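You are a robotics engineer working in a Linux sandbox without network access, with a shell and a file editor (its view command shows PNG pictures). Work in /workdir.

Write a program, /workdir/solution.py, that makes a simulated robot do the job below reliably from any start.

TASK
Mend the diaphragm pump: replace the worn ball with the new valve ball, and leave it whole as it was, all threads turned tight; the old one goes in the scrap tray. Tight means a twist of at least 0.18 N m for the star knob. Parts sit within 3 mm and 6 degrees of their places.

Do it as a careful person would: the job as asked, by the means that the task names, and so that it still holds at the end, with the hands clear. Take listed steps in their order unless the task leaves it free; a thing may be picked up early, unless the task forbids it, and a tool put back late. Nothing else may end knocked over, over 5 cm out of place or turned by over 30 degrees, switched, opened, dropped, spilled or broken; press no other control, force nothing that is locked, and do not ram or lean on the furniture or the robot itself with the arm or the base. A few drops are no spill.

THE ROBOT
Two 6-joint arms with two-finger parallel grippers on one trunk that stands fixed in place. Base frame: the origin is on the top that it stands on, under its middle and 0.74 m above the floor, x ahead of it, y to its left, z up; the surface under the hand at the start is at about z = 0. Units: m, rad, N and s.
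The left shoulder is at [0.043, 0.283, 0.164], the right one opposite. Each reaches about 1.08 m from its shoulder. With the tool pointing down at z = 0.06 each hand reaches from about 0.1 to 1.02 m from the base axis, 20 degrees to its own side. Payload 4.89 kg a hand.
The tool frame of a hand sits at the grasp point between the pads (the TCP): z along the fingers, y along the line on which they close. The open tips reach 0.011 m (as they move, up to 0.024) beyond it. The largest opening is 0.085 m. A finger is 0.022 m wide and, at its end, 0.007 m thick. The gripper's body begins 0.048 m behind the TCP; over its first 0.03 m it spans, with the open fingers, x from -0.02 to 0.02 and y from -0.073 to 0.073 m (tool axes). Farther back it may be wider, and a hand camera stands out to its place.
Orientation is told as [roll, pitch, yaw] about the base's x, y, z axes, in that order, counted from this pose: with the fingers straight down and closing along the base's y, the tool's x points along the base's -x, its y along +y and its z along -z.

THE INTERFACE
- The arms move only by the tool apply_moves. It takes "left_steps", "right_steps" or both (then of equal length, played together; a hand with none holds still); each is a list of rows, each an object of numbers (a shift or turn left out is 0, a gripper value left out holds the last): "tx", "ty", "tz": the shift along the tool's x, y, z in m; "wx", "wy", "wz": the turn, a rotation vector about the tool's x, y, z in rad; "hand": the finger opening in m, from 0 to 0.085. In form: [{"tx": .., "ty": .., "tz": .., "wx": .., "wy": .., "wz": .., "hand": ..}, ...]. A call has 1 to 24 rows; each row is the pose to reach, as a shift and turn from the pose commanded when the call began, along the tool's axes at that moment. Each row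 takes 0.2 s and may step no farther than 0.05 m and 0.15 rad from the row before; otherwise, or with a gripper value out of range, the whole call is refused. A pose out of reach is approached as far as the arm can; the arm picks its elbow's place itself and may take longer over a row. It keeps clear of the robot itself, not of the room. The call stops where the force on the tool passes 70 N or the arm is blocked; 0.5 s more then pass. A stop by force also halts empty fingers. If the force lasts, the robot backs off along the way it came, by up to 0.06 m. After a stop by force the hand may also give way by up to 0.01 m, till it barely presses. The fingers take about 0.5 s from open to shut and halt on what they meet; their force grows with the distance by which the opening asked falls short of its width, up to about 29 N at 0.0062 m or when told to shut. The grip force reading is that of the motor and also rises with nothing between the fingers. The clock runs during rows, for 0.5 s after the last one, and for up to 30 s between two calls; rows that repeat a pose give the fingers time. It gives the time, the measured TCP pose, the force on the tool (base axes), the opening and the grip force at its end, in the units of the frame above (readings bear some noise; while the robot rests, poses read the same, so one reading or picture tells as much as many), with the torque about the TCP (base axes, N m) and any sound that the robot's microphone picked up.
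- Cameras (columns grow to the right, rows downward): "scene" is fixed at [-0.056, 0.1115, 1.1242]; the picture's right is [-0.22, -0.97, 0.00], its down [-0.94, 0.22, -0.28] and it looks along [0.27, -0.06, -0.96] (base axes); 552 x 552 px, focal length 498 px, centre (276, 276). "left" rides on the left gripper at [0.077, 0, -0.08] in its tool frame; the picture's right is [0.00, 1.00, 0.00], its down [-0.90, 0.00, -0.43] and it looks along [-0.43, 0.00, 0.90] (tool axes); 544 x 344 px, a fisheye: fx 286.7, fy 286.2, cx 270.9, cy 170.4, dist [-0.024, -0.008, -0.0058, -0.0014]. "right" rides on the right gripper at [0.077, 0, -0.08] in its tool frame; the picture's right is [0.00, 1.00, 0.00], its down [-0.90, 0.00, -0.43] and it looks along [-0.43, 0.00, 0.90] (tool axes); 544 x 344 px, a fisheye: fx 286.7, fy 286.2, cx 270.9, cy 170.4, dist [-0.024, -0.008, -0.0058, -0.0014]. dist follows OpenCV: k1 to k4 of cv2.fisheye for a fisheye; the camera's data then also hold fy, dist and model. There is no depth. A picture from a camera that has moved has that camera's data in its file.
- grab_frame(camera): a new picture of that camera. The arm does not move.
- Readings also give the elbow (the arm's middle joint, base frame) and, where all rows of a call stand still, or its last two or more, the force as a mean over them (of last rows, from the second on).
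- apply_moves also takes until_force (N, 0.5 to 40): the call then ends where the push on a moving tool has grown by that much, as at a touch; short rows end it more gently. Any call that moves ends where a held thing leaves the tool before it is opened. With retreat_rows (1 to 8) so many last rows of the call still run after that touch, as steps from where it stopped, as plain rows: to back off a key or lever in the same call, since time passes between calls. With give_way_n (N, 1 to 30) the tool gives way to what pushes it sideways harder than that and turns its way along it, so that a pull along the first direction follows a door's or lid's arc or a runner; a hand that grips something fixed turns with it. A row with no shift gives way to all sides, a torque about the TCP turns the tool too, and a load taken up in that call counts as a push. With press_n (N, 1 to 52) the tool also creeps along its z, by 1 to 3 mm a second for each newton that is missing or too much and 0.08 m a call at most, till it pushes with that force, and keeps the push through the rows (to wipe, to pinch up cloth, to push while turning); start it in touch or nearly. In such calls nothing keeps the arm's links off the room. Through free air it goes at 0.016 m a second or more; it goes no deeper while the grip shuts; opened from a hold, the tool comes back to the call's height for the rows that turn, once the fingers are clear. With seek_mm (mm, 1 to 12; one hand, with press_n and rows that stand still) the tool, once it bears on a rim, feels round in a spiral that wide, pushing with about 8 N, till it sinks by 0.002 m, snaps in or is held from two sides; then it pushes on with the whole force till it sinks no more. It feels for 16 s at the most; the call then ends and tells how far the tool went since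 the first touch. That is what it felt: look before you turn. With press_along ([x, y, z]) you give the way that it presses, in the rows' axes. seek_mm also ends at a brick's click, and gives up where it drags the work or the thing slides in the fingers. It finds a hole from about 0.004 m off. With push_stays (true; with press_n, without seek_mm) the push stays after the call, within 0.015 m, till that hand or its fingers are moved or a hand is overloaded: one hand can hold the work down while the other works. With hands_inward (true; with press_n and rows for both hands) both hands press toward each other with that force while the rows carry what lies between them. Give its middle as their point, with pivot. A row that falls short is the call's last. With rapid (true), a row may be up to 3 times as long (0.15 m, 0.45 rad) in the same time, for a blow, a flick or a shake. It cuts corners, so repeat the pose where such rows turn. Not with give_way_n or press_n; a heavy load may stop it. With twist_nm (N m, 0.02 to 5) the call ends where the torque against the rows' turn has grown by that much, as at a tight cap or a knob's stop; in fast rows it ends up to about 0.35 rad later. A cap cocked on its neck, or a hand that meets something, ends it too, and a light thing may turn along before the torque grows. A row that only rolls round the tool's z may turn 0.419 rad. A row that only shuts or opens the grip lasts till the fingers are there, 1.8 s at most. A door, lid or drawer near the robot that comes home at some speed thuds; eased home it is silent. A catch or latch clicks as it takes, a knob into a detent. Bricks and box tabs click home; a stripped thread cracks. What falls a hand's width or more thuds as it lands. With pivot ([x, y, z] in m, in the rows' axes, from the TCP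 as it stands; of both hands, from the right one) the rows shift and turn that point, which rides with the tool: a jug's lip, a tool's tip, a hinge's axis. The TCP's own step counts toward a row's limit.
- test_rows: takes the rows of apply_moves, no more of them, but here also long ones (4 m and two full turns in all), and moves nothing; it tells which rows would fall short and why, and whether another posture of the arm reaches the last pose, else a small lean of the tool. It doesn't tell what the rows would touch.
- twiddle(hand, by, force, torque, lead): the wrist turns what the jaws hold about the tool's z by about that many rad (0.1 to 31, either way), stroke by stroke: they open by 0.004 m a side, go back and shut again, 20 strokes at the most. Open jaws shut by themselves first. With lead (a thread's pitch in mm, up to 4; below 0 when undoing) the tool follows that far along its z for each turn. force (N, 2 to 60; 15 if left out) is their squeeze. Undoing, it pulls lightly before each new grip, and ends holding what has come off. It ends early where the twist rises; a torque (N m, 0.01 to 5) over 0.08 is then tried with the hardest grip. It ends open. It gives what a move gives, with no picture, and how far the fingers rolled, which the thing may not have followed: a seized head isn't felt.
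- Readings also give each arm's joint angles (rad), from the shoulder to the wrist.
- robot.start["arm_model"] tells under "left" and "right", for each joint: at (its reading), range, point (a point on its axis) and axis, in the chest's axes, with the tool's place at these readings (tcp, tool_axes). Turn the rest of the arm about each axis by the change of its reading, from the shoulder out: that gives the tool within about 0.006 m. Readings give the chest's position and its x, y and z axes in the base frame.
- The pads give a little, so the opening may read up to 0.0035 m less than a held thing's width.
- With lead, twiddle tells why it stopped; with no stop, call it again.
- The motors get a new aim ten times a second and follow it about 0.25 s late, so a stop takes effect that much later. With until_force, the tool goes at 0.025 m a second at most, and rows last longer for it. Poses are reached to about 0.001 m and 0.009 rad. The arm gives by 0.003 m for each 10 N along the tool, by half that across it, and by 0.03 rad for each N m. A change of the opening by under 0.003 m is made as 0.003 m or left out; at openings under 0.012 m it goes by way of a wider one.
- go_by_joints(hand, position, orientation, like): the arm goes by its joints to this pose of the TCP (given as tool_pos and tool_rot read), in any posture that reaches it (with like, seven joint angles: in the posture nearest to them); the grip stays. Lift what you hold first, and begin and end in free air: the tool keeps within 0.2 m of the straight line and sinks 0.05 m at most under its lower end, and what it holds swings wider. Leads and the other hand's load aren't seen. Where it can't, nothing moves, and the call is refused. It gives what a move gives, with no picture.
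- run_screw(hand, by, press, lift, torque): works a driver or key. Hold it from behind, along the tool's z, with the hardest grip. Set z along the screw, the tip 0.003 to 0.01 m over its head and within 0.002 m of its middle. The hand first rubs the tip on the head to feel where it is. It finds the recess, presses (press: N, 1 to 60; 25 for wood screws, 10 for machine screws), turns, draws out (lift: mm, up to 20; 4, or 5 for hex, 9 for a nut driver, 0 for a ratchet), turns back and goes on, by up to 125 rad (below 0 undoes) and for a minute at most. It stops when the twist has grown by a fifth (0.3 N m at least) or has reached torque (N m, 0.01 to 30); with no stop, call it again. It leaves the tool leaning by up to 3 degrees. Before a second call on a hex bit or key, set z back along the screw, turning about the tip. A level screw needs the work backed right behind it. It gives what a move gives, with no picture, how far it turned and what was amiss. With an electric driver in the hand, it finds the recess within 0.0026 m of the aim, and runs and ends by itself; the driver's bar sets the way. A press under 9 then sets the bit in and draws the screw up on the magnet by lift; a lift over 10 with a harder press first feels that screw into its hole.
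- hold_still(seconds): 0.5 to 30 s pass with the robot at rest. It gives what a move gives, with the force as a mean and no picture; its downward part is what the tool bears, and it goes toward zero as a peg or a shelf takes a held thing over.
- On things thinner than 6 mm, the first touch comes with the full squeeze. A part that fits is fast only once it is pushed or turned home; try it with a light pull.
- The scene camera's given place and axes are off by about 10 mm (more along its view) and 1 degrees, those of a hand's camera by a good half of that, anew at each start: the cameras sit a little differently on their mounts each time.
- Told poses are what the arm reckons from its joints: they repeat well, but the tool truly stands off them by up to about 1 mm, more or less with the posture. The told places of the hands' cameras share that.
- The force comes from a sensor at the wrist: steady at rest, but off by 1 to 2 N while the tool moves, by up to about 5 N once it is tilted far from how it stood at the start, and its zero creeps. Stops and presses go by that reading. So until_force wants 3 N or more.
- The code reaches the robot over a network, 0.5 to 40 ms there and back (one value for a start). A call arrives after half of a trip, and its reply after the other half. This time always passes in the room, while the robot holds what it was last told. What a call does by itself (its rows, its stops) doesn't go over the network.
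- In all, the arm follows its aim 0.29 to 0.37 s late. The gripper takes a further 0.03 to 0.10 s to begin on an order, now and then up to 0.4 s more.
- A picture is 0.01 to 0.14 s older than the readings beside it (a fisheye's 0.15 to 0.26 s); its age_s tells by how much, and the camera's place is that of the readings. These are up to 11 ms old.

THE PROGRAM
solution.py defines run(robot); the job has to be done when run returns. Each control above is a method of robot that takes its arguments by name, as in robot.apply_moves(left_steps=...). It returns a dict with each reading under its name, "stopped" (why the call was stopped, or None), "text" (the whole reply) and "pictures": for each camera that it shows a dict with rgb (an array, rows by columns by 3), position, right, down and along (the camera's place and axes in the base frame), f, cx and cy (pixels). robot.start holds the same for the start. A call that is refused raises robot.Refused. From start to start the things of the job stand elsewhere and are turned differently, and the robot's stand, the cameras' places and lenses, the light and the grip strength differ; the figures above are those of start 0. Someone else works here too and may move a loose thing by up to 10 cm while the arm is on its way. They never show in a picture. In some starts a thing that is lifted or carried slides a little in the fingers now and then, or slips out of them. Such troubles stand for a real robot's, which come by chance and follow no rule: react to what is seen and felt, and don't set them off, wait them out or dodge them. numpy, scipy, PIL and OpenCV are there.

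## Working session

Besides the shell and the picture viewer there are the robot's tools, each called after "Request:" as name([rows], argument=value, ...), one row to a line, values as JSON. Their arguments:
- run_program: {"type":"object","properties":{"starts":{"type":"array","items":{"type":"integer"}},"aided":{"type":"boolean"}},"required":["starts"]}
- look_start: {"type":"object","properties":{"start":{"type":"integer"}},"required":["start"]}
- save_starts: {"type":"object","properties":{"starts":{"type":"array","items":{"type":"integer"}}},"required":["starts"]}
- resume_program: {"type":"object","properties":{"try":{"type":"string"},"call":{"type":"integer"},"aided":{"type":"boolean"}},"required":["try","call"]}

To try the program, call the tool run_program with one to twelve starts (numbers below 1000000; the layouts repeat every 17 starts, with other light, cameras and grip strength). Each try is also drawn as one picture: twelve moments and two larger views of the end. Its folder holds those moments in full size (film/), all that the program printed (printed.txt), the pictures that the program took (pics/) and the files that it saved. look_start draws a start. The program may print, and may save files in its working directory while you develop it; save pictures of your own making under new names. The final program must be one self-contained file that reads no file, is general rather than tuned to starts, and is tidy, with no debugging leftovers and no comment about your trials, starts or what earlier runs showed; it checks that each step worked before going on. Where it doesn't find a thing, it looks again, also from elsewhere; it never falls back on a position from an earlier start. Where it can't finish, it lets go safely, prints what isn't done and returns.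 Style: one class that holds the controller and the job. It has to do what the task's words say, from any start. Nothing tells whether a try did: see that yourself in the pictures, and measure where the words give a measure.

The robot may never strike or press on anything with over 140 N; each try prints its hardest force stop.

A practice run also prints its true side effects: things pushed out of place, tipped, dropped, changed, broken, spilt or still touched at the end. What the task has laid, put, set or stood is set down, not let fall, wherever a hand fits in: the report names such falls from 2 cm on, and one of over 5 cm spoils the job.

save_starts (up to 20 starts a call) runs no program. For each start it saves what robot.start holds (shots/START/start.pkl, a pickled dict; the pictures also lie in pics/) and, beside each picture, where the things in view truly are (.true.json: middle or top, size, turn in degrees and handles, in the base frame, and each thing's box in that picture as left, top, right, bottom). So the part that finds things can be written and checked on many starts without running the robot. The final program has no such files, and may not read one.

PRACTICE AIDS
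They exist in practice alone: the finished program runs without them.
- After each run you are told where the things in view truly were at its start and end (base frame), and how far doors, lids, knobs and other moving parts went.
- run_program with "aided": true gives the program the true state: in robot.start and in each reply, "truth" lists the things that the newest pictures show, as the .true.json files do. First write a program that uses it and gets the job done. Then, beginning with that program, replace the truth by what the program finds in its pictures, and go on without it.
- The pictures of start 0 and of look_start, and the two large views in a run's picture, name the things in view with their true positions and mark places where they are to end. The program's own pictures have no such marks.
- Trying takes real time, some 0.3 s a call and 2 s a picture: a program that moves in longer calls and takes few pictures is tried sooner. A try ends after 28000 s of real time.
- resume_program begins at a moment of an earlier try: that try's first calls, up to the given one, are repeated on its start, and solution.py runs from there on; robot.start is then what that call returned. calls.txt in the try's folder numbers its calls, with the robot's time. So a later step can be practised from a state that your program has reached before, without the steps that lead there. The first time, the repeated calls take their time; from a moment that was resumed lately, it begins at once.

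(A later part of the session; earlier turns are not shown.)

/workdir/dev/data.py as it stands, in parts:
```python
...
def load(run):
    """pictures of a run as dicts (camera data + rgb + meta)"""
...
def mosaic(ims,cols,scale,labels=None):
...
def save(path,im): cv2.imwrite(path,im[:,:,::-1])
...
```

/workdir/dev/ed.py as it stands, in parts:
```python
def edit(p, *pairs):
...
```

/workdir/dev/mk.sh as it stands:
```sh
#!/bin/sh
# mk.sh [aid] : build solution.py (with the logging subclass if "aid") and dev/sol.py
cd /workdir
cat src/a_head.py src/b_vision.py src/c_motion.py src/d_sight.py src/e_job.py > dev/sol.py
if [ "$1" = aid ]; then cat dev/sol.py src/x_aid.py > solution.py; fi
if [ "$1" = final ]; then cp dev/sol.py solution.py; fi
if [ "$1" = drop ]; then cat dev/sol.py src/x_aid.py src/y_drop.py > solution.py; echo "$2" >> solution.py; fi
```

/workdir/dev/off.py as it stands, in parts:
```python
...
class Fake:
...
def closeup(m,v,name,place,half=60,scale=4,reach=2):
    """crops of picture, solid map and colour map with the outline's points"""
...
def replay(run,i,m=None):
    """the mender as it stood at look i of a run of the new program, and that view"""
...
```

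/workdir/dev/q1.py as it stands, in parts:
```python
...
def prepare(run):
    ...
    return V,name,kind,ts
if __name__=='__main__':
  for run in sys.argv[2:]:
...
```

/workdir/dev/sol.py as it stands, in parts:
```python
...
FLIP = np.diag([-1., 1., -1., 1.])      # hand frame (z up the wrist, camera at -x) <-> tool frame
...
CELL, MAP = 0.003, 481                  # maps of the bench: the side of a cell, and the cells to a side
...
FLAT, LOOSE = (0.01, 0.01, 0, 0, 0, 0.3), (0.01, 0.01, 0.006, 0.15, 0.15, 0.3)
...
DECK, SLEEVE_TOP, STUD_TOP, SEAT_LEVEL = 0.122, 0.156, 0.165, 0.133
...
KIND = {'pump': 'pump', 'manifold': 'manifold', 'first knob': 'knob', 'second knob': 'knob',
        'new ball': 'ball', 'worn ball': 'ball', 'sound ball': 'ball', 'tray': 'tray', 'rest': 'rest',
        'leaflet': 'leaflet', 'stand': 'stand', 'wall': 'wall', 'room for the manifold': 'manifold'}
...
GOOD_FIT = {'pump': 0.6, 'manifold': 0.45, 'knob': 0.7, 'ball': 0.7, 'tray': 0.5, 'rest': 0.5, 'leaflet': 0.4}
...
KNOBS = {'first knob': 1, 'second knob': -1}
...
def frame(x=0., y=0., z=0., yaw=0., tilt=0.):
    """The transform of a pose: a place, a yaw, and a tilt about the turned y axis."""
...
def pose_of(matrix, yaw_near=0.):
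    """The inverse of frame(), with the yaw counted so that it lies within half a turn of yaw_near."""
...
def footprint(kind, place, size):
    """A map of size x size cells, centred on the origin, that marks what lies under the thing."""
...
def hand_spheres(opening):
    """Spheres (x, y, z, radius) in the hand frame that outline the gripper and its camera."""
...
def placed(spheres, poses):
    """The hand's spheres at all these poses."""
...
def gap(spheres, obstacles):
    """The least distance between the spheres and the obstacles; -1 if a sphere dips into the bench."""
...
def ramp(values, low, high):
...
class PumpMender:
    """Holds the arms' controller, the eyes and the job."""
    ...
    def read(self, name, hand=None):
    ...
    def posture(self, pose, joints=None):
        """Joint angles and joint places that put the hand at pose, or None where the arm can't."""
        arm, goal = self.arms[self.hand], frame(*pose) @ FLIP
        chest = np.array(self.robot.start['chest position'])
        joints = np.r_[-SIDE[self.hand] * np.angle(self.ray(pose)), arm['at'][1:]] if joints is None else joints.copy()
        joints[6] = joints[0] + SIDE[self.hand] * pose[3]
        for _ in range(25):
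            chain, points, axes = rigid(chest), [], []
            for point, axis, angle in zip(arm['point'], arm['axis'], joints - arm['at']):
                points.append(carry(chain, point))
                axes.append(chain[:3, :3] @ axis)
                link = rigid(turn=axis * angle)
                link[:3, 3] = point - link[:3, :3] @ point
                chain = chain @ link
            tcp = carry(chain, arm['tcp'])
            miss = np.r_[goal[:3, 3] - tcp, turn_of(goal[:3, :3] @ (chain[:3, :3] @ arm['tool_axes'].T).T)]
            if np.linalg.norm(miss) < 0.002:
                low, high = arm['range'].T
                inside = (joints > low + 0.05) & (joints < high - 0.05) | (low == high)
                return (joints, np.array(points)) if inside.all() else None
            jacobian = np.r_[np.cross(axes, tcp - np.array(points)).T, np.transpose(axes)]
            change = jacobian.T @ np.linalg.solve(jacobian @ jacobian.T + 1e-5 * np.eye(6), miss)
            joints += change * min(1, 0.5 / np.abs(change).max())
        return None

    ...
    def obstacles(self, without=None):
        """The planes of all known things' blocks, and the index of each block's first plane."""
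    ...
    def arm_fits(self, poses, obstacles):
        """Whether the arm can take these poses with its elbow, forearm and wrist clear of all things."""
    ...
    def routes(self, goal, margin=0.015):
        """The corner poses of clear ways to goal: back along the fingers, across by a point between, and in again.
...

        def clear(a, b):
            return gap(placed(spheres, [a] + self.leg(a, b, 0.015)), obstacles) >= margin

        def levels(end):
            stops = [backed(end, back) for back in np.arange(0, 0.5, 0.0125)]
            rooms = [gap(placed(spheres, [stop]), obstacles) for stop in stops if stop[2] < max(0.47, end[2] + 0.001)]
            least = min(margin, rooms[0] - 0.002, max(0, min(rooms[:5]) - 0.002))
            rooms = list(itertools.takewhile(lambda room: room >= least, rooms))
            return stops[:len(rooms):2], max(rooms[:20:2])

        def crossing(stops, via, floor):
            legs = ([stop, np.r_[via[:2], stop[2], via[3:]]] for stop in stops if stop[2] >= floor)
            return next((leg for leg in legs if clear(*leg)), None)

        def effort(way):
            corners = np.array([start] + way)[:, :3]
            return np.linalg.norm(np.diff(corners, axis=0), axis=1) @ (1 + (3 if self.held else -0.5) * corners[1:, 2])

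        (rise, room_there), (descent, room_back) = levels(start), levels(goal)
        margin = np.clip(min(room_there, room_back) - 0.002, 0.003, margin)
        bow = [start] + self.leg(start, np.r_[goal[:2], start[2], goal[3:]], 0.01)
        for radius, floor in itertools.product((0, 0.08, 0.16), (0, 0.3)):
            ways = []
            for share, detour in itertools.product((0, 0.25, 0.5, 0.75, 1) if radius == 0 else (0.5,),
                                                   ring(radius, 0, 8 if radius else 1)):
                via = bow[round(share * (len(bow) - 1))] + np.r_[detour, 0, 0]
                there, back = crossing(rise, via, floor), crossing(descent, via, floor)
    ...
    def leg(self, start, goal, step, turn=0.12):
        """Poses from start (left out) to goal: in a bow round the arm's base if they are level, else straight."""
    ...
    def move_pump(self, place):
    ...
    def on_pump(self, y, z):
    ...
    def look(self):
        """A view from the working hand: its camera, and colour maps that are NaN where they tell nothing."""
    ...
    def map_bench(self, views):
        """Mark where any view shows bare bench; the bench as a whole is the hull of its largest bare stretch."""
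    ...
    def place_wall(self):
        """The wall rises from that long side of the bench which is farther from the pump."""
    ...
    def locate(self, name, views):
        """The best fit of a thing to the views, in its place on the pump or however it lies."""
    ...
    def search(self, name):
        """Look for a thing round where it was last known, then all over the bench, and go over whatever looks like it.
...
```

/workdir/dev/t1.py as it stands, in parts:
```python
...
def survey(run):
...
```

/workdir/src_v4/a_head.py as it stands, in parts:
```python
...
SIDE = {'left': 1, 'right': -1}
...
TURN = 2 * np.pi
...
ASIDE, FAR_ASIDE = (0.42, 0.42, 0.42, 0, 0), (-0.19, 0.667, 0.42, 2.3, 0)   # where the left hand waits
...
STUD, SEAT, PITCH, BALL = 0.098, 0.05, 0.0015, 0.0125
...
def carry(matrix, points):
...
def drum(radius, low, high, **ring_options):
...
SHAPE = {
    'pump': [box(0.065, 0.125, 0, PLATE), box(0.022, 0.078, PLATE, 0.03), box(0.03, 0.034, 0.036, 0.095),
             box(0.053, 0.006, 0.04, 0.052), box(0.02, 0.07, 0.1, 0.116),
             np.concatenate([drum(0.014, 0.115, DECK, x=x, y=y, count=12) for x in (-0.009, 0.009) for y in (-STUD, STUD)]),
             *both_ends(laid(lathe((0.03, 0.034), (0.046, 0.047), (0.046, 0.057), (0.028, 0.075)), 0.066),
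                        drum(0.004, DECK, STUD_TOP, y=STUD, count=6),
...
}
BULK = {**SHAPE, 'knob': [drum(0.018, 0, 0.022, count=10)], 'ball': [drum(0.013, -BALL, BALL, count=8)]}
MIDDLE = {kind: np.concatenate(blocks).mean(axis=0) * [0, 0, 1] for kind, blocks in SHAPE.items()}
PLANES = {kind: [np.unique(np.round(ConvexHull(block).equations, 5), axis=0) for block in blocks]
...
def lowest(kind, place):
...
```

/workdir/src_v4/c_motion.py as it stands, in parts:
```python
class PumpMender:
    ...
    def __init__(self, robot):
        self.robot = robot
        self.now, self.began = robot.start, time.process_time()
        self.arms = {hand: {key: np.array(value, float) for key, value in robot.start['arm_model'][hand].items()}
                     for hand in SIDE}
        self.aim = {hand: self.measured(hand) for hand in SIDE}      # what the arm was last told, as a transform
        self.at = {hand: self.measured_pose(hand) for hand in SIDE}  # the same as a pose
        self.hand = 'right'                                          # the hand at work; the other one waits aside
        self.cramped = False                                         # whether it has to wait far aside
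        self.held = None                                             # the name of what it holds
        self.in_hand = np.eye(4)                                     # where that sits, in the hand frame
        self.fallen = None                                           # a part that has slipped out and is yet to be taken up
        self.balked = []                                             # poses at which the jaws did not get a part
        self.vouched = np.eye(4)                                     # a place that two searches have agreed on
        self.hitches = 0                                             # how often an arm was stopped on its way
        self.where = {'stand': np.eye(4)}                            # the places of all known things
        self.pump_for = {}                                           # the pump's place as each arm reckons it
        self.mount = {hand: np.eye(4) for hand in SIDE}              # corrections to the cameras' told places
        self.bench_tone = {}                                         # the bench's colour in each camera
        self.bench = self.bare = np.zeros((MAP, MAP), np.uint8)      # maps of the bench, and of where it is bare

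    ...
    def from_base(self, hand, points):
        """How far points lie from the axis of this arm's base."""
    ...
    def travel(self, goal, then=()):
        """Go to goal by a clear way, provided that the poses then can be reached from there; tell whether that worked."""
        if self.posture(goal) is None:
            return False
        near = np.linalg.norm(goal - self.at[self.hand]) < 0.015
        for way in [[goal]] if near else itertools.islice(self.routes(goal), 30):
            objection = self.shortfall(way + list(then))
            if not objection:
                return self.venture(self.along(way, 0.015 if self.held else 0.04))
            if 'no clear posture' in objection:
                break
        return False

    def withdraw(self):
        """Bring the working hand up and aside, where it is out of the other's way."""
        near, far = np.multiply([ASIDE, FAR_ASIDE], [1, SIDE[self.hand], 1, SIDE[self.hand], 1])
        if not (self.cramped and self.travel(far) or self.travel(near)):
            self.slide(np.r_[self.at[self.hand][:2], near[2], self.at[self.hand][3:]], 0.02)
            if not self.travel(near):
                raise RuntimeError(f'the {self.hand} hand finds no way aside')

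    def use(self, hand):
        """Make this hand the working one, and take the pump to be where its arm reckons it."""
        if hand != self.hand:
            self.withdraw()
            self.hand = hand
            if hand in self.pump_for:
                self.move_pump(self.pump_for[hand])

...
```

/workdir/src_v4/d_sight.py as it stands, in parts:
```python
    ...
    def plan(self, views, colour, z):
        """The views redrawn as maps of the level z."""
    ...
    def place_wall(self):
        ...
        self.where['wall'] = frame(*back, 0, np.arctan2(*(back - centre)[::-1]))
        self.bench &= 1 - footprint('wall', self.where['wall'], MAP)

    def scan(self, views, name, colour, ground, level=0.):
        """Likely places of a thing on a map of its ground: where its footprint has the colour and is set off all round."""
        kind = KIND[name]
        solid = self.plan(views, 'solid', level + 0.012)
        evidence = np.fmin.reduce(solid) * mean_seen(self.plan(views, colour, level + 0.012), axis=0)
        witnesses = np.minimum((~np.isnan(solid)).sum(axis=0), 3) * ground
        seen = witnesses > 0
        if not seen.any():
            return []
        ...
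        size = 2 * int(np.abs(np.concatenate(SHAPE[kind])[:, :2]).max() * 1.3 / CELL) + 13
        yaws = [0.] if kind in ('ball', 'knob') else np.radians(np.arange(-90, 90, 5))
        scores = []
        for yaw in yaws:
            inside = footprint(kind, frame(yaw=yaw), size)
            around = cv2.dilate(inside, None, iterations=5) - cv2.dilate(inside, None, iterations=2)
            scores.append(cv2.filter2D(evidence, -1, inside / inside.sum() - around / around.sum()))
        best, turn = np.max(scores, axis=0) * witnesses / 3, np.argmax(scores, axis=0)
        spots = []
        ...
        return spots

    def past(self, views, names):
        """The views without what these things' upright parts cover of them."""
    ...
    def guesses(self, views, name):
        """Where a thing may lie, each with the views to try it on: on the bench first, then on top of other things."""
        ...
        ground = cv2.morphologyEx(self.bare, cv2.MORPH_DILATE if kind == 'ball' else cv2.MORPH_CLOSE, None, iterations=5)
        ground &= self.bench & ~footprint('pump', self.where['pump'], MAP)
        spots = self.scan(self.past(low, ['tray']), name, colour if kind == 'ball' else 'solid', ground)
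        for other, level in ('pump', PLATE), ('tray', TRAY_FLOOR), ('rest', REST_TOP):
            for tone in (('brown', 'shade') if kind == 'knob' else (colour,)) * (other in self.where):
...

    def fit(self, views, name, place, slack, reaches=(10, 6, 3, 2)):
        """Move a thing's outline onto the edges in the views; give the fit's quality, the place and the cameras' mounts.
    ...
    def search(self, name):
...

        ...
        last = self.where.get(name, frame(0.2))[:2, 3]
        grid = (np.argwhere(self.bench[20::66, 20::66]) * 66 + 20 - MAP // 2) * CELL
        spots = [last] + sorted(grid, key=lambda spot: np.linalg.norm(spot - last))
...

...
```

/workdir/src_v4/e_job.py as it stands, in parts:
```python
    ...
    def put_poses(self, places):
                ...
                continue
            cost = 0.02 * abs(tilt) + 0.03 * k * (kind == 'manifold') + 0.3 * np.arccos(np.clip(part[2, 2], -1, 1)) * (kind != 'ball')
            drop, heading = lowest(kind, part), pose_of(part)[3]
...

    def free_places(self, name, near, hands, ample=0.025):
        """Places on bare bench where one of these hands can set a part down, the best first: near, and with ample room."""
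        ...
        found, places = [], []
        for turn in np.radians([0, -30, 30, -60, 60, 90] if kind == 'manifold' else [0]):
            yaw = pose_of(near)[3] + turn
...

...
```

View /workdir/v/t2.png

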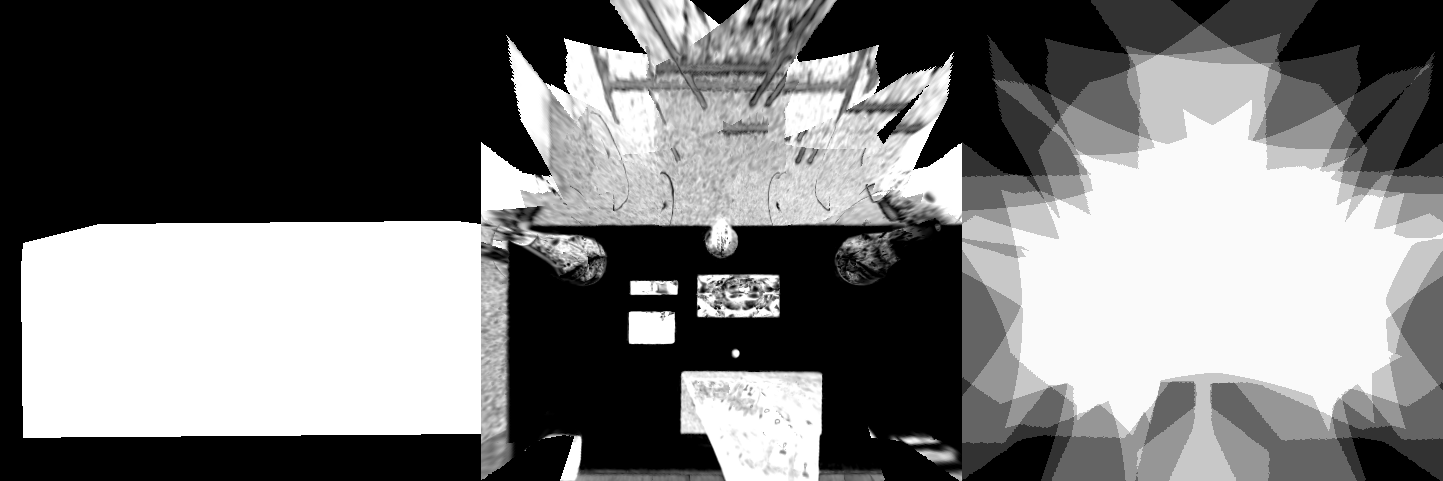

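```bash
cd /workdir/dev; cat ed.py; cat > /tmp/e.py <<'E'
from ed import edit
edit('src/d_sight.py',
("""        kind = KIND[name]
        solid = self.plan(views, 'solid', level + 0.012)
""","""        kind = KIND[name]
        small = kind in ('ball', 'knob')
        solid = self.plan(views, 'solid', level + 0.012)
"""),
("""        witnesses = np.minimum((~np.isnan(solid)).sum(axis=0), 3) * ground
        seen = witnesses > 0
""","""        trust = ground * ramp((~np.isnan(solid)).sum(axis=0), 0, 3 if small else 1)     # by the number of views
        seen = trust > 0
"""),
("yaws = [0.] if kind in ('ball', 'knob') else","yaws = [0.] if small else"),
("np.max(scores, axis=0) * witnesses / 3,","np.max(scores, axis=0) * trust,"))
E
PYTHONPATH=.:$PYTHONPATH python3 /tmp/e.py && ./mk.sh && cat > /tmp/t2.py <<'E'
from t1 import *
for run in ('026_start128','024_start108','024_start104','023_start98'):
    m,V,res=survey(run); print(run,res['leaflet'],res['new ball'])
    T=[t for v in V for t in v.p['truth'] if t['name']=='valve ball'][0]['centre']; print('true',T)
    print([np.round(s[:3,3],3).tolist() for _,s in m.guesses(V,'new ball')][:9])
    low=m.past(V,{'stand','pump','manifold'}); P=frame(*T)
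    print('fit at truth',m.fit(low,'new ball',P,FLAT).quality)
    if run!='026_start128':
        ims=[]
        for v in low:
            try: ims.append(closeup(m,v,'new ball',P,half=25,scale=3)[0]); ims.append(closeup(m,v,'new ball',P,half=25,scale=3)[1])
            except Exception as e: pass
        save(f'../v/t2_{run}.png',mosaic(ims,8,1))
E
PYTHONPATH=.:$PYTHONPATH python3 /tmp/t2.py
```

```text
def edit(p, *pairs):
    s=open('/workdir/'+p).read()
    for a,b in pairs:
        if isinstance(a,tuple):
            i=s.index(a[0]); j=s.index(a[1],i) if a[1] else len(s); s=s[:i]+b+s[j:]
        else:
            assert s.count(a)==1,(p,a,s.count(a)); s=s.replace(a,b)
    open('/workdir/'+p,'w').write(s)
026_start128 (np.float64(0.8869641503452692), np.float64(3.711863178863645)) (np.float32(1.0), np.float64(2.5886436855572956))
true [0.337, 0.041, 0.013]
[[0.339, 0.042, 0.0], [0.405, -0.108, 0.0], [0.57, 0.291, 0.0], [0.402, 0.0, 0.0], [0.408, 0.288, 0.0], [0.402, 0.027, 0.0], [0.204, -0.048, 0.01], [0.204, 0.147, 0.01], [0.155, -0.05, 0.122]]
fit at truth 1.0
024_start108 (np.float64(0.789136526674386), np.float64(3.764680729303713)) (np.float32(0.4834951), -1)
true [0.047, -0.181, 0.013]
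[[0.438, -0.009, 0.0], [0.435, 0.144, 0.0], [0.435, 0.105, 0.0], [0.57, -0.015, 0.0], [0.435, 0.171, 0.0], [0.435, 0.213, 0.0], [0.204, -0.048, 0.01], [0.207, 0.147, 0.01], [0.155, -0.05, 0.122]]
fit at truth 1.0
024_start104 (np.float64(0.8945281941328751), np.float64(3.713616402737286)) (np.float32(0.48512208), -1)
true [0.071, -0.13, 0.013]
[[0.45, -0.021, 0.0], [0.57, 0.351, 0.0], [0.432, 0.126, 0.0], [0.444, 0.027, 0.0], [0.408, 0.324, 0.0], [0.573, -0.057, 0.0], [0.207, -0.048, 0.01], [0.204, 0.147, 0.01], [0.155, -0.051, 0.122]]
fit at truth 0.8885281
023_start98 (np.float64(0.8232478675059074), np.float64(2.4733822277646067)) (np.float32(0.5845134), -1)
true [0.068, -0.143, 0.013]
[[0.576, -0.036, 0.0], [0.381, -0.12, 0.0], [0.378, 0.279, 0.0], [0.375, 0.159, 0.0], [0.375, 0.132, 0.0], [0.375, 0.105, 0.0], [0.207, 0.147, 0.01], [0.207, -0.048, 0.01], [0.216, -0.264, 0.004]]
fit at truth 0.9886364
```

```bash
cd /workdir/dev; cat > /tmp/e.py <<'E'
from ed import edit
edit('src/d_sight.py',
("""        ground &= self.bench & ~footprint('pump', self.where['pump'], MAP)
        spots = self.scan(self.past(low, ['tray']), name, colour if kind == 'ball' else 'solid', ground)
""","""        for other in {'pump', 'leaflet'} & self.where.keys():
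            ground &= ~footprint(other, self.where[other], MAP)
        spots = self.scan(self.past(low, ['tray']), name, colour if kind == 'ball' else 'solid', ground & self.bench)
"""))
E
PYTHONPATH=.:$PYTHONPATH python3 /tmp/e.py && ./mk.sh && python3 - <<'E'
import re
s=open('data.py').read()
print(s.count('files[-len(meta):] if len(files)>len(meta) else files'))
E
R=$(grep -lE "NOT FOUND (new ball|leaflet)" ../runs/02[1-6]*/log.txt | xargs -n1 dirname); 
(timeout 500 python3 t1.py $(echo "$R" | awk 'NR%2==0') > /tmp/t1a.txt 2>&1 &) ; timeout 500 python3 t1.py $(echo "$R" | awk 'NR%2==1') > /tmp/t1b.txt 2>&1; sleep 25; cat /tmp/t1a.txt /tmp/t1b.txt
```

```text
1
022_start80 pump 0.92/1 leaf1 0.97/2 pr 0.90/0 pl 0.90/0 leafl 0.88/1 rest 0.95/1 first 1.00/2 secon 1.00/1 tray 0.97/3 new b 1.00/1
022_start83 pump 0.87/1 leaf1 0.65/-1 pr 0.90/0 pl 0.86/0 leafl 0.57/4 rest 0.92/1 first 1.00/1 secon 1.00/2 tray 0.88/2 new b 1.00/1
022_start87 pump 0.88/1 leaf1 0.98/3 pr 0.91/0 pl 0.89/0 leafl 0.93/3 rest 0.95/1 first 1.00/1 secon 1.00/1 tray 0.99/2 new b 1.00/1
023_start98 pump 0.91/3 leaf1 0.90/4 pr 0.87/0 pl 0.83/0 leafl 0.82/2 rest 0.91/1 first 1.00/3 secon 1.00/2 tray 0.99/1 new b 0.98/1
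024_start106 pump 0.85/1 leaf1 0.94/4 pr 0.78/0 pl 0.87/0 leafl 0.88/4 rest 0.96/1 first 1.00/1 secon 1.00/1 tray 0.95/1 new b 0.92/1
024_start110 pump 0.88/2 leaf1 0.64/-1 pr 0.92/0 pl 0.85/0 leafl 0.59/5 rest 0.95/2 first 1.00/2 secon 1.00/2 tray 0.91/4 new b 1.00/2
026_start128 pump 0.87/1 leaf1 0.93/3 pr 0.85/0 pl 0.90/0 leafl 0.89/4 rest 0.96/1 first 1.00/1 secon 1.00/1 tray 0.97/3 new b 1.00/3
021_start70 pump 0.88/1 leaf1 0.93/3 pr 0.88/0 pl 0.87/0 leafl 0.84/3 rest 0.94/0 first 1.00/1 secon 1.00/1 tray 0.92/5 new b 1.00/1
022_start81 pump 0.84/1 leaf1 0.91/2 pr 0.79/0 pl 0.88/0 leafl 0.88/2 rest 0.96/1 first 1.00/1 secon 1.00/1 tray 0.97/2 new b 1.00/1
022_start85 pump 0.92/1 leaf1 0.97/1 pr 0.89/0 pl 0.92/0 leafl 0.91/1 rest 0.96/1 first 1.00/0 secon 1.00/1 tray 0.95/4 new b 0.97/1
023_start97 pump 0.93/1 leaf1 0.96/1 pr 0.89/0 pl 0.93/0 leafl 0.86/1 rest 0.96/1 first 1.00/1 secon 1.00/1 tray 0.97/2 new b 1.00/0
024_start104 pump 0.87/1 leaf1 0.98/3 pr 0.84/0 pl 0.88/0 leafl 0.89/4 rest 0.95/0 first 1.00/1 secon 1.00/1 tray 0.97/1 new b 0.88/5
024_start108 pump 0.82/1 leaf1 0.88/3 pr 0.80/0 pl 0.83/0 leafl 0.79/4 rest 0.93/1 first 1.00/1 secon 1.00/1 tray 0.90/3 new b 1.00/1
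024_start114 pump 0.89/2 leaf1 0.90/5 pr 0.84/0 pl 0.86/0 leafl 0.71/3 rest 0.95/2 first 1.00/2 secon 1.00/2 tray 0.94/1 new b 1.00/2
```

```bash
cd /workdir/dev; cat > t3.py <<'E'
from q1 import *
def tcp(f):
    p=json.load(open(f)); R=np.transpose([p['right'],p['down'],p['along']]); C=np.transpose([[0,1,0],[-0.90,0,-0.43],[-0.43,0,0.90]])
    T=np.eye(4); T[:3,:3]=R@np.linalg.inv(C); T[:3,3]=np.array(p['position'])-T[:3,:3]@[0.077,0,-0.08]; return pose_of(T@FLIP)
if __name__=='__main__':
    fs=sorted(glob.glob('../runs/025_start117/pics/*.json'),key=lambda f:int(os.path.basename(f).split('_')[0]))
    for f in fs:
        if int(os.path.basename(f).split('_')[0])>365: print(os.path.basename(f),np.round(tcp(f),2).tolist(),end='; ')
    m,_=prepare('026_start117'); m,v=replay('026_start117',20,m); m.held=None; m.hand='right'; m.shortfall=lambda w:None
    print({k:np.round(pose_of(p),2).tolist() for k,p in m.where.items() if k in('wall','leaflet')})
E
python3 t3.py
```

```text
369_right.json [0.14, -0.0, 0.21, -1.44, -0.0]; 373_right.json [0.14, -0.05, 0.25, -0.73, -0.0]; 377_right.json [0.14, -0.05, 0.25, 1.37, -0.0]; 381_right.json [0.14, -0.05, 0.25, -2.82, 0.0]; 386_right.json [0.28, 0.04, 0.12, 1.57, 0.0]; 404_right.json [0.25, -0.02, 0.25, -3.07, 0.0]; 408_right.json [0.25, -0.02, 0.25, 1.13, -0.0]; 413_right.json [0.25, -0.02, 0.25, -0.96, -0.0]; 417_right.json [0.33, -0.07, 0.25, -1.17, 0.0]; 421_right.json [0.33, -0.07, 0.25, 0.92, 0.0]; 425_right.json [0.33, -0.07, 0.25, 3.01, 0.0]; 429_right.json [0.13, -0.07, 0.25, -2.82, 0.0]; 434_right.json [0.13, -0.07, 0.25, 1.37, 0.0]; 438_right.json [0.13, -0.07, 0.25, -0.72, 0.0]; 444_left.json [0.33, 0.13, 0.25, 1.28, -0.0]; 448_left.json [0.33, 0.13, 0.25, -0.82, -0.0]; 453_left.json [0.33, 0.13, 0.25, -2.91, -0.0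]; 457_left.json [0.13, 0.13, 0.25, 2.87, 0.0]; 461_left.json [0.13, 0.13, 0.25, -1.33, 0.0]; 465_left.json [0.13, 0.13, 0.25, 0.77, 0.0]; 472_right.json [0.33, -0.26, 0.25, -1.57, 0.0]; 476_right.json [0.33, -0.26, 0.25, 0.52, 0.0]; 480_right.json [0.33, -0.26, 0.25, 2.61, -0.0]; 484_right.json [0.25, -0.15, 0.25, -3.05, -0.0]; 488_right.json [0.29, -0.26, 0.25, 1.14, -0.0]; 492_right.json [0.29, -0.26, 0.25, -0.95, 0.0]; 497_right.json [-0.12, -0.12, 0.25, -0.18, 0.0]; 501_right.json [0.01, -0.07, 0.25, 1.91, 0.0]; 506_right.json [-0.07, -0.15, 0.25, -2.28, 0.0]; 515_left.json [-0.06, 0.13, 0.25, 0.12, -0.0]; 519_left.json [-0.06, 0.13, 0.25, -1.98, 0.0]; 523_left.json [0.01, 0.13, 0.25, 2.21, -0.0]; 527_left.json [0.33, 0.33, 0.25, -2.42, -0.0]; 531_left.json [0.33, 0.33, 0.25, -0.32, 0.0]; 535_left.json [0.33, 0.33, 0.25, 1.77, 0.0]; 540_left.json [0.25, 0.22, 0.25, 1.2, -0.0]; 544_left.json [0.25, 0.22, 0.25, -0.89, -0.0]; 548_left.json [0.25, 0.22, 0.25, -2.99, -0.0]; 556_right.json [-0.12, -0.21, 0.25, 0.16, 0.0]; 560_right.json [-0.12, -0.21, 0.25, 2.25, 0.0]; 565_right.json [-0.12, -0.21, 0.25, -1.94, 0.0]; 569_right.json [0.33, -0.46, 0.25, 2.25, 0.0]; 573_right.json [0.33, -0.46, 0.25, 0.16, -0.0]; 577_right.json [0.33, -0.46, 0.25, -1.94, 0.01]; 581_right.json [0.13, -0.7, 0.25, -1.57, -0.0]; 585_right.json [0.13, -0.7, 0.25, 0.53, -0.0]; 590_right.json [0.3, -0.29, 0.25, 2.62, 0.0]; 598_left.json [-0.23, 0.33, 0.25, -0.43, 0.0]; 602_left.json [-0.23, 0.33, 0.25, -2.52, 0.0]; 606_left.json [-0.23, 0.33, 0.25, 1.67, 0.0]; 616_right.json [-0.15, -0.18, 0.25, 0.22, 0.0]; 621_right.json [-0.26, -0.07, 0.25, 2.31, -0.0]; 626_right.json [-0.26, -0.07, 0.25, -1.87, -0.0]; {'leaflet': [-0.24, -0.06, 0.0, -3.01, -0.0], 'wall': [-0.4, -0.03, 0.0, -3.14, 0.0]}
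```

```bash
cd /workdir/dev; python3 - <<'E'
from data import *
ims=[cv2.imread(f'../runs/025_start117/pics/{n}.png')[:,:,::-1] for n in ('497_right','598_left','602_left','616_right','621_right','626_right')]
save('../v/t3.png',mosaic(ims,3,0.9,[497,598,602,616,621,626]))
E
cat ../runs/025_start117/pics/626_right.json | head -c 600; grep -E "leaflet" ../runs/026_start117/log.txt | head
```

```text
{"position": [-0.2409, 0.0078, 0.3306], "right": [0.9543, -0.299, 0.0016], "down": [-0.2702, -0.8603, 0.4321], "along": [-0.1278, -0.4128, -0.9019], "f": 286.7, "cx": 270.9, "cy": 170.4, "fy": 286.2, "dist": [-0.024, -0.008, -0.0058, -0.0014], "model": "fisheye", "age_s": 0.181}  33.9 LOCATE leaflet 6 0.61 [-0.236, -0.063, 0.0]
  33.9 FOUND leaflet [-0.236, -0.063, 0.0] NO TRUTH [(0.61, 1.0)]
  75.7 LOCATE leaflet 12 0.54 [-0.236, -0.063, 0.0]
  75.7 FOUND leaflet [-0.236, -0.063, 0.0] err [-3.6, 1.0, -0.5] yaw -0.5 tilt 0/0 [(0.54, 1.0)]
```

View /workdir/v/t3.png

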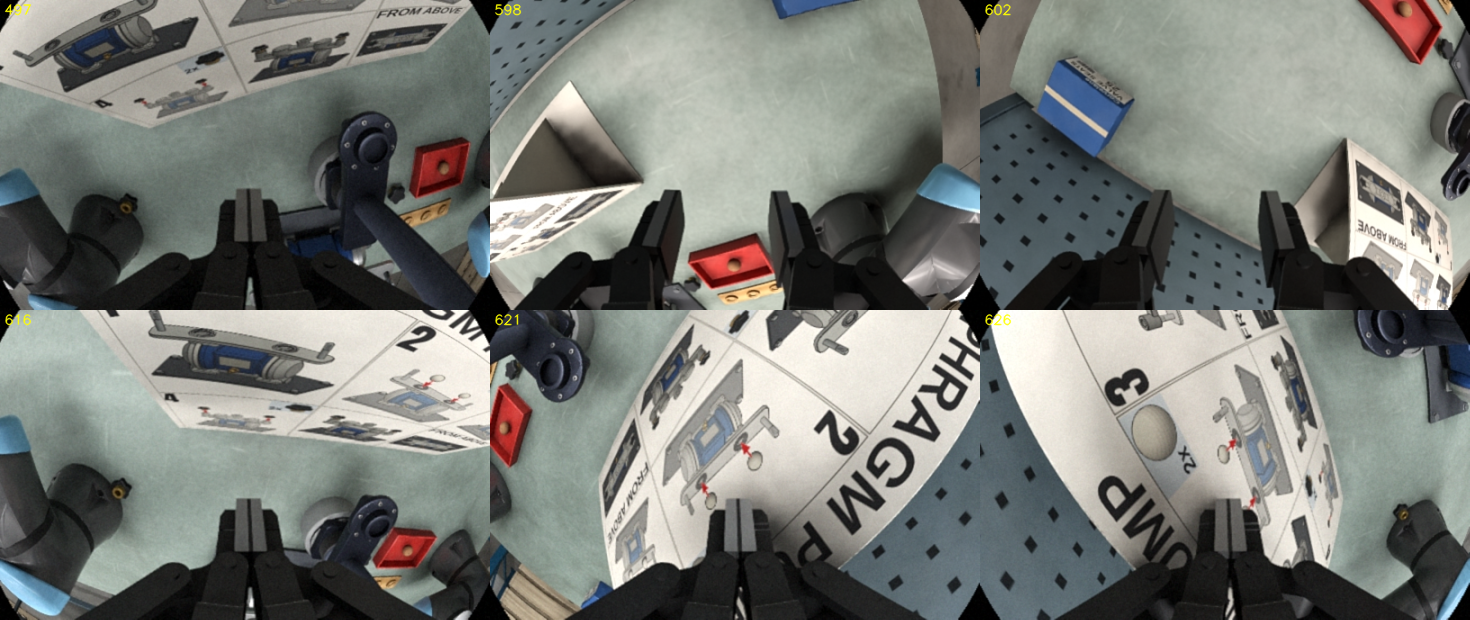

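```bash
cd /workdir/dev; cat > t4.py <<'E'
"""replays the survey of an unaided run"""
import sys,importlib,os
from t3 import *
def views_of(run,m,idx,w=0.085):
    fs=[f for f in sorted(glob.glob(f'../runs/{run}/pics/*.json'),key=lambda f:int(os.path.basename(f).split('_')[0])) if not os.path.basename(f).startswith('000')]
    for i in idx:
        f=fs[i]; p=json.load(open(f)); p['rgb']=cv2.imread(f[:-5]+'.png')[:,:,::-1].copy(); h=f.split('_')[-1][:-5]; t=tcp(f)
        p['read']={'clock':0,h+'_tool_pos':t[:3],h+'_tool_rot':[0,t[4],t[3]],h+'_gripper_width':w}; m.robot.p=p; m.hand=h
        v=m.look(); v.rgb=p['rgb']; v.p=p; yield v
def survey(run):
    m=PumpMender(Fake(int(re.search(r'start(\d+)',run).group(1)))); res={}
    def find(name,V,key=None):
        f=m.locate(name,V); ok=f.quality>=GOOD_FIT[KIND[name]]
        if ok: m.where[name],m.mount=f.place,f.mount
        res[key or name]=(round(float(f.quality),2),None if f.place is None else np.round(pose_of(f.place)[[0,1,3]],3).tolist())
    V=list(views_of(run,m,range(6))); m.map_bench(V); find('pump',V)
    m.where['manifold']=m.on_pump(0,DECK); find('leaflet',V,'leaf1')
    for hand,idx in ('right',range(6,9)),('left',range(9,12)):
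        V+=list(views_of(run,m,idx))
        f=m.fit([v for v in V if v.hand==hand],'pump',m.where['pump'],FLAT,(14,10,6,3,2,2)); m.mount=f.mount; m.hand=hand; m.move_pump(f.place); m.pump_for[hand]=f.place; res['p'+hand[0]]=round(float(f.quality),2)
    m.map_bench(V); m.place_wall()
    for name in ('leaflet','rest',*KNOBS,'tray','new ball'): find(name,V)
    return m,V,res
if __name__=='__main__':
    for run in sys.argv[1:]: print(run,survey(run)[2])
E
python3 t4.py 025_start117; cp sol.py /tmp/sol_new.py; cp ../runs/025_start117/solution.py sol.py; python3 t4.py 025_start117; cp /tmp/sol_new.py sol.py
cat > /tmp/t2.py <<'E'
from t4 import *
m,V,res=survey('025_start117'); m.hand='right'; ob=m.obstacles()
for p in ([-0.26,-0.07,0.25,2.31,0],[-0.26,-0.07,0.25,-1.87,0],[-0.26,-0.07,0.25,0.22,0],[-0.15,-0.18,0.25,0.22,0]):
    print(p,[round(gap(placed(hand_spheres(w),[np.array(p)]),ob),3) for w in (0.085,0)])
E
PYTHONPATH=.:$PYTHONPATH python3 /tmp/t2.py
```

```text
025_start117 {'pump': (0.85, [0.135, -0.05, -0.002]), 'leaf1': (0.61, [-0.236, -0.064, -3.008]), 'pr': 0.87, 'pl': 0.86, 'leaflet': (0.55, [-0.235, -0.063, -3.01]), 'rest': (0.92, [0.161, 0.205, -0.0]), 'first knob': (1.0, [0.136, 0.047, 0.326]), 'second knob': (1.0, [0.135, -0.148, 0.312]), 'tray': (0.9, [0.041, 0.213, -0.001]), 'new ball': (1.0, [0.258, -0.149, 0.0])}
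025_start117 {'pump': (0.85, [0.135, -0.05, -0.002]), 'leaf1': (0.61, [-0.236, -0.064, -3.008]), 'pr': 0.87, 'pl': 0.86, 'leaflet': (0.55, [-0.235, -0.063, -3.01]), 'rest': (0.92, [0.161, 0.205, -0.0]), 'first knob': (1.0, [0.136, 0.047, 0.326]), 'second knob': (1.0, [0.135, -0.148, 0.312]), 'tray': (0.9, [0.041, 0.213, -0.001]), 'new ball': (1.0, [0.258, -0.149, 0.0])}
[-0.26, -0.07, 0.25, 2.31, 0] [np.float64(0.018), np.float64(-0.002)]
[-0.26, -0.07, 0.25, -1.87, 0] [np.float64(0.023), np.float64(-0.002)]
[-0.26, -0.07, 0.25, 0.22, 0] [np.float64(-0.002), np.float64(-0.002)]
[-0.15, -0.18, 0.25, 0.22, 0] [np.float64(0.058), np.float64(0.058)]
```

```bash
cd /workdir/dev; cat > /tmp/t2.py <<'E'
from t4 import *
m,V,res=survey('025_start117'); m.hand='right'; ob=m.obstacles(); m.shortfall=lambda w:None
m.now={'right_gripper_width':0.0,'clock':0}
near=np.array([0.42,-0.42,0.42,0,0])
for z in (0.25,0.42):
  for yaw in (-1.87,4.41):
    p=np.array([-0.26,-0.07,z,yaw,0]); m.at['right']=p; t=time.time()
    post=m.posture(p)
    print(z,yaw,'posture',post is not None and np.round(post[0],2),'arm fits',m.arm_fits([p],ob),'gap %.3f'%gap(placed(hand_spheres(0),[p]),ob),'routes',len(list(itertools.islice(m.routes(near),3))),'%.1f s'%(time.time()-t))
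E
PYTHONPATH=.:$PYTHONPATH python3 /tmp/t2.py
```

```text
0.25 -1.87 posture False arm fits False gap -0.002 routes 0 8.2 s
0.25 4.41 posture [ 2.02 -0.06  0.    1.88  1.82  1.57 -2.39] arm fits True gap -0.002 routes 0 6.8 s
0.42 -1.87 posture False arm fits False gap 0.025 routes 0 2.6 s
0.42 4.41 posture [ 2.02 -0.07  0.    1.45  1.38  1.57 -2.39] arm fits True gap 0.025 routes 0 2.0 s
```

```bash
cd /workdir/dev; cat > /tmp/e.py <<'E'
from ed import edit
edit('src/a_head.py',
("""BULK = {**SHAPE, 'knob': [drum(0.018, 0, 0.022, count=10)], 'ball': [drum(0.013, -BALL, BALL, count=8)]}
""","""BULK = {**SHAPE, 'knob': [drum(0.018, 0, 0.022, count=10)], 'ball': [drum(0.013, -BALL, BALL, count=8)],
        'leaflet': [np.concatenate(SHAPE['leaflet'])]}
"""))
edit('src/c_motion.py',
("""        self.cramped = False  ""","""        self.trail = []                                              # the poses from which it has set out on its ways
        self.cramped = False  """),
("""            if not objection:
                return self.venture(""","""            if not objection:
                self.trail.append(self.at[self.hand])
                return self.venture("""),
(('''        """Bring the working hand up and aside''',"    def use(self"),
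'''        """Bring the working hand up and aside, out of the other's way; if need be, by the poses that it came by."""
        near, far = np.multiply([ASIDE, FAR_ASIDE], [1, SIDE[self.hand], 1, SIDE[self.hand], 1])
        earlier = iter(self.trail[::-1])
        while not (self.cramped and self.travel(far) or self.travel(near)):
            if not any(map(self.travel, earlier)):
                raise RuntimeError(f'the {self.hand} hand finds no way aside')
        self.trail = []

'''))
edit('src/d_sight.py',
("""    def scan(self""",'''    def bench_without(self, *names):
        """The map of the bench, less what these things stand on."""
        ground = self.bench.copy()
        for name in self.where.keys() & names:
            ground &= ~footprint(KIND[name], self.where[name], MAP)
        return ground

    def scan(self'''),
("""        self.bench &= 1 - footprint('wall', self.where['wall'], MAP)
""","""        self.bench = self.bench_without('wall')
"""),
("""        for other in {'pump', 'leaflet'} & self.where.keys():
            ground &= ~footprint(other, self.where[other], MAP)
        spots = self.scan(self.past(low, ['tray']), name, colour if kind == 'ball' else 'solid', ground & self.bench)
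""","""        ground &= self.bench_without('pump', 'leaflet')
        spots = self.scan(self.past(low, ['tray']), name, colour if kind == 'ball' else 'solid', ground)
"""),
("np.argwhere(self.bench[20::66, 20::66])","np.argwhere(self.bench_without('leaflet')[20::66, 20::66])"),
("""            for yaw in yaws:
                poses = (np.r_[stand, yaw, 0] for stand in stands if self.from_base(hand, stand) > 0.27)
                poses = (pose for pose in poses if gap(placed(hand_spheres(0.085), [pose]), self.obstacles()) > 0.02)
""","""            spheres, obstacles = hand_spheres(float(self.read('gripper_width'))), self.obstacles()
            for yaw in yaws:
                poses = (np.r_[stand, yaw, 0] for stand in stands if self.from_base(hand, stand) > 0.27)
                poses = (pose for pose in poses if gap(placed(spheres, [pose]), obstacles) > 0.02)
"""))
edit('src/e_job.py',
(("""            cost = 0.02 * abs(tilt) + 0.03 * k""","    def free_places"),
"""            cost = 0.02 * abs(tilt) + 0.3 * np.arccos(np.clip(part[2, 2], -1, 1)) * (kind != 'ball')
            drop, heading = lowest(kind, part), pose_of(part)[3]
            for rank, place in enumerate(places):
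                yaw = pose_of(place)[3] - heading + k * TURN / symmetry
                x, y, _ = place[:3, 3] - carry(frame(yaw=yaw), part[:3, 3])
                z = place[2, 3] - BALL * (kind == 'ball') - drop
                end_for_end = kind == 'manifold' and np.cos(yaw - self.at[self.hand][3]) < 0
                yield cost + 0.003 * rank + 0.03 * end_for_end, np.array([x, y, z, yaw, tilt])

"""),
("[0, -30, 30, -60, 60, 90]","[0, -30, 30, -60, 60, -80, 80]"))
E
PYTHONPATH=.:$PYTHONPATH python3 /tmp/e.py && ./mk.sh && cat > /tmp/t2.py <<'E'
from t4 import *
m,V,res=survey('025_start117'); print(res); m.hand='right'; ob=m.obstacles(); m.shortfall=lambda w:None
m.now={'right_gripper_width':0.0,'clock':0}
def venture(poses): m.at[m.hand]=poses[-1]; print('  went to',np.round(poses[-1],2)); return True
m.venture=venture
m.at['right']=np.array([0.42,-0.42,0.42,0,0])
for p in ([-0.15,-0.18,0.25,0.22,0],[-0.26,-0.07,0.33,2.31,0],[-0.26,-0.07,0.33,4.41,0]): print(m.travel(np.array(p)))
t=time.time(); m.withdraw(); print('%.1f s'%(time.time()-t))
E
PYTHONPATH=.:$PYTHONPATH python3 /tmp/t2.py
```

```text
{'pump': (0.85, [0.135, -0.05, -0.002]), 'leaf1': (0.61, [-0.236, -0.064, -3.008]), 'pr': 0.87, 'pl': 0.86, 'leaflet': (0.55, [-0.235, -0.063, -3.01]), 'rest': (0.92, [0.161, 0.205, -0.0]), 'first knob': (1.0, [0.136, 0.047, 0.326]), 'second knob': (1.0, [0.135, -0.148, 0.312]), 'tray': (0.9, [0.041, 0.213, -0.001]), 'new ball': (1.0, [0.258, -0.149, 0.0])}
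  went to [-0.15 -0.18  0.25  0.22  0.  ]
True
  went to [-0.26 -0.07  0.33  2.31  0.  ]
True
  went to [-0.26 -0.07  0.33  4.41  0.  ]
True
  went to [-0.26 -0.07  0.33  2.31  0.  ]
  went to [-0.15 -0.18  0.25  0.22  0.  ]
  went to [ 0.42 -0.42  0.42  0.    0.  ]
16.2 s
```

```bash
cd /workdir/dev; cat > /tmp/e.py <<'E'
from ed import edit
edit('src/c_motion.py',
("""        def clear(a, b):
            return gap(placed(spheres, [a] + self.leg(a, b, 0.015)), obstacles) >= margin
""","""        def room_at(*poses):
            return gap(placed(spheres, poses), obstacles)

        def clear(a, b):
            return room_at(a, *self.leg(a, b, 0.015)) >= margin
"""),
("rooms = [gap(placed(spheres, [stop]), obstacles) for stop in stops","rooms = [room_at(stop) for stop in stops"),
("""        (rise, room_there), (descent""","""        if room_at(goal) < 0:
            return
        (rise, room_there), (descent"""))
E
PYTHONPATH=.:$PYTHONPATH python3 /tmp/e.py && ./mk.sh && cd .. && awk 'length>120 {print FILENAME":"FNR": "length": "$0}' src/[a-e]_*.py; python3 -m pyflakes dev/sol.py 2>&1 | head; python3 -m pycodestyle --version 2>&1 | head -1
```

```text
src/a_head.py:131: 124:              np.concatenate([drum(0.014, 0.115, DECK, x=x, y=y, count=12) for x in (-0.009, 0.009) for y in (-STUD, STUD)]),
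src/a_head.py:142: 121:     'ball': [lathe(*[(1.01 * BALL * np.cos(a), 1.01 * BALL * np.sin(a)) for a in np.linspace(-1.5, 1.5, 11)], count=20)],
src/a_head.py:162: 123:          'manifold': [(0, (0,)), (50, (0, 180)), (90, (0, 180)), (130, (0, 180)), (180, (0,))], 'leaflet': [(0, (0, 180))]}
src/a_head.py:201: 125:                      np.r_[box(0.02, 0.016, tip + 0.04, tip + 0.041, y=half + 0.017), box(0.02, 0.035, 0.07, 0.071, y=0.04)])
src/a_head.py:207: 122:     edge = np.array([[0.011, half, tip], [0.011, half + 0.007, tip], [0.011, half + 0.009, 0], [0.02, half + 0.033, 0.02],
src/c_motion.py:16: 124:         self.fallen = None                                           # a part that has slipped out and is yet to be taken up
src/c_motion.py:167: 121:         blocks = [planes @ np.linalg.inv(place) for name, place in self.where.items() if name not in (self.held, without)
src/c_motion.py:239: 127:         polar = line(*[np.r_[abs(ray), reach * np.angle(ray), pose[2:]] for ray, pose in zip(rays, (start, goal))], step, turn)
src/c_motion.py:247: 124:         """Ask the robot whether its arm can go this way and keep clear of the robot itself; give its objection, or None."""
src/c_motion.py:270: 122:         """Go to goal by a clear way, provided that the poses then can be reached from there; tell whether that worked."""
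src/c_motion.py:320: 126:         return [self.hand] if self.held else sorted(SIDE, key=lambda hand: -SIDE[hand] * middle - 0.005 * (hand == self.hand))
src/d_sight.py:35: 122:         """The bench's tones in a picture. A camera's first picture tells them by the greener half of what is below it."""
src/d_sight.py:88: 123:         """Likely places of a thing on a map of its ground: where its footprint has the colour and is set off all round."""
src/d_sight.py:128: 121:         ground = cv2.morphologyEx(self.bare, cv2.MORPH_DILATE if kind == 'ball' else cv2.MORPH_CLOSE, None, iterations=5)
src/d_sight.py:140: 121:         """Move a thing's outline onto the edges in the views; give the fit's quality, the place and the cameras' mounts.
src/d_sight.py:170: 122:                 step = np.linalg.solve(rows.T @ (rows * weights[:, None]) + np.eye(18), rows.T @ (weights * miss) - moved)
src/d_sight.py:241: 130:         rests = [frame(yaw=np.radians(yaw), tilt=np.radians(tilt)) for tilt, yaws in RESTS.get(kind, [(0, (0,))]) for yaw in yaws]
src/d_sight.py:249: 129:             fits = [fit for fit in fits if not (self.taken(name, fit.place) or kind == 'ball' and self.at_home(name, fit.place))]
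src/d_sight.py:337: 129:             fit = self.fit([view for view in views if view.hand == hand], 'pump', self.where['pump'], FLAT, (14, 10, 6, 3, 2, 2))
src/e_job.py:42: 121:         """(cost, pose) for the hand with the held part at one of the places, the better the more upright the part is."""
src/e_job.py:64: 123:         """Places on bare bench where one of these hands can set a part down, the best first: near, and with ample room."""
src/e_job.py:68: 123:                 free[cv2.dilate(footprint(KIND[other], place, MAP), None, iterations=14 * (KIND[other] == 'ball')) > 0] = 0
src/e_job.py:70: 125:         peril = cv2.GaussianBlur(1. - self.bench, (0, 0), 0.1 / CELL)[::3, ::3]     # of a dropped part rolling off the bench
src/e_job.py:72: 129:         reached = np.any([(self.from_base(hand, spots) > 0.28) & (spots[..., 1] * SIDE[hand] > -0.06) for hand in hands], axis=0)
python3.13: No module named pyflakes
python3.13: No module named pycodestyle
```

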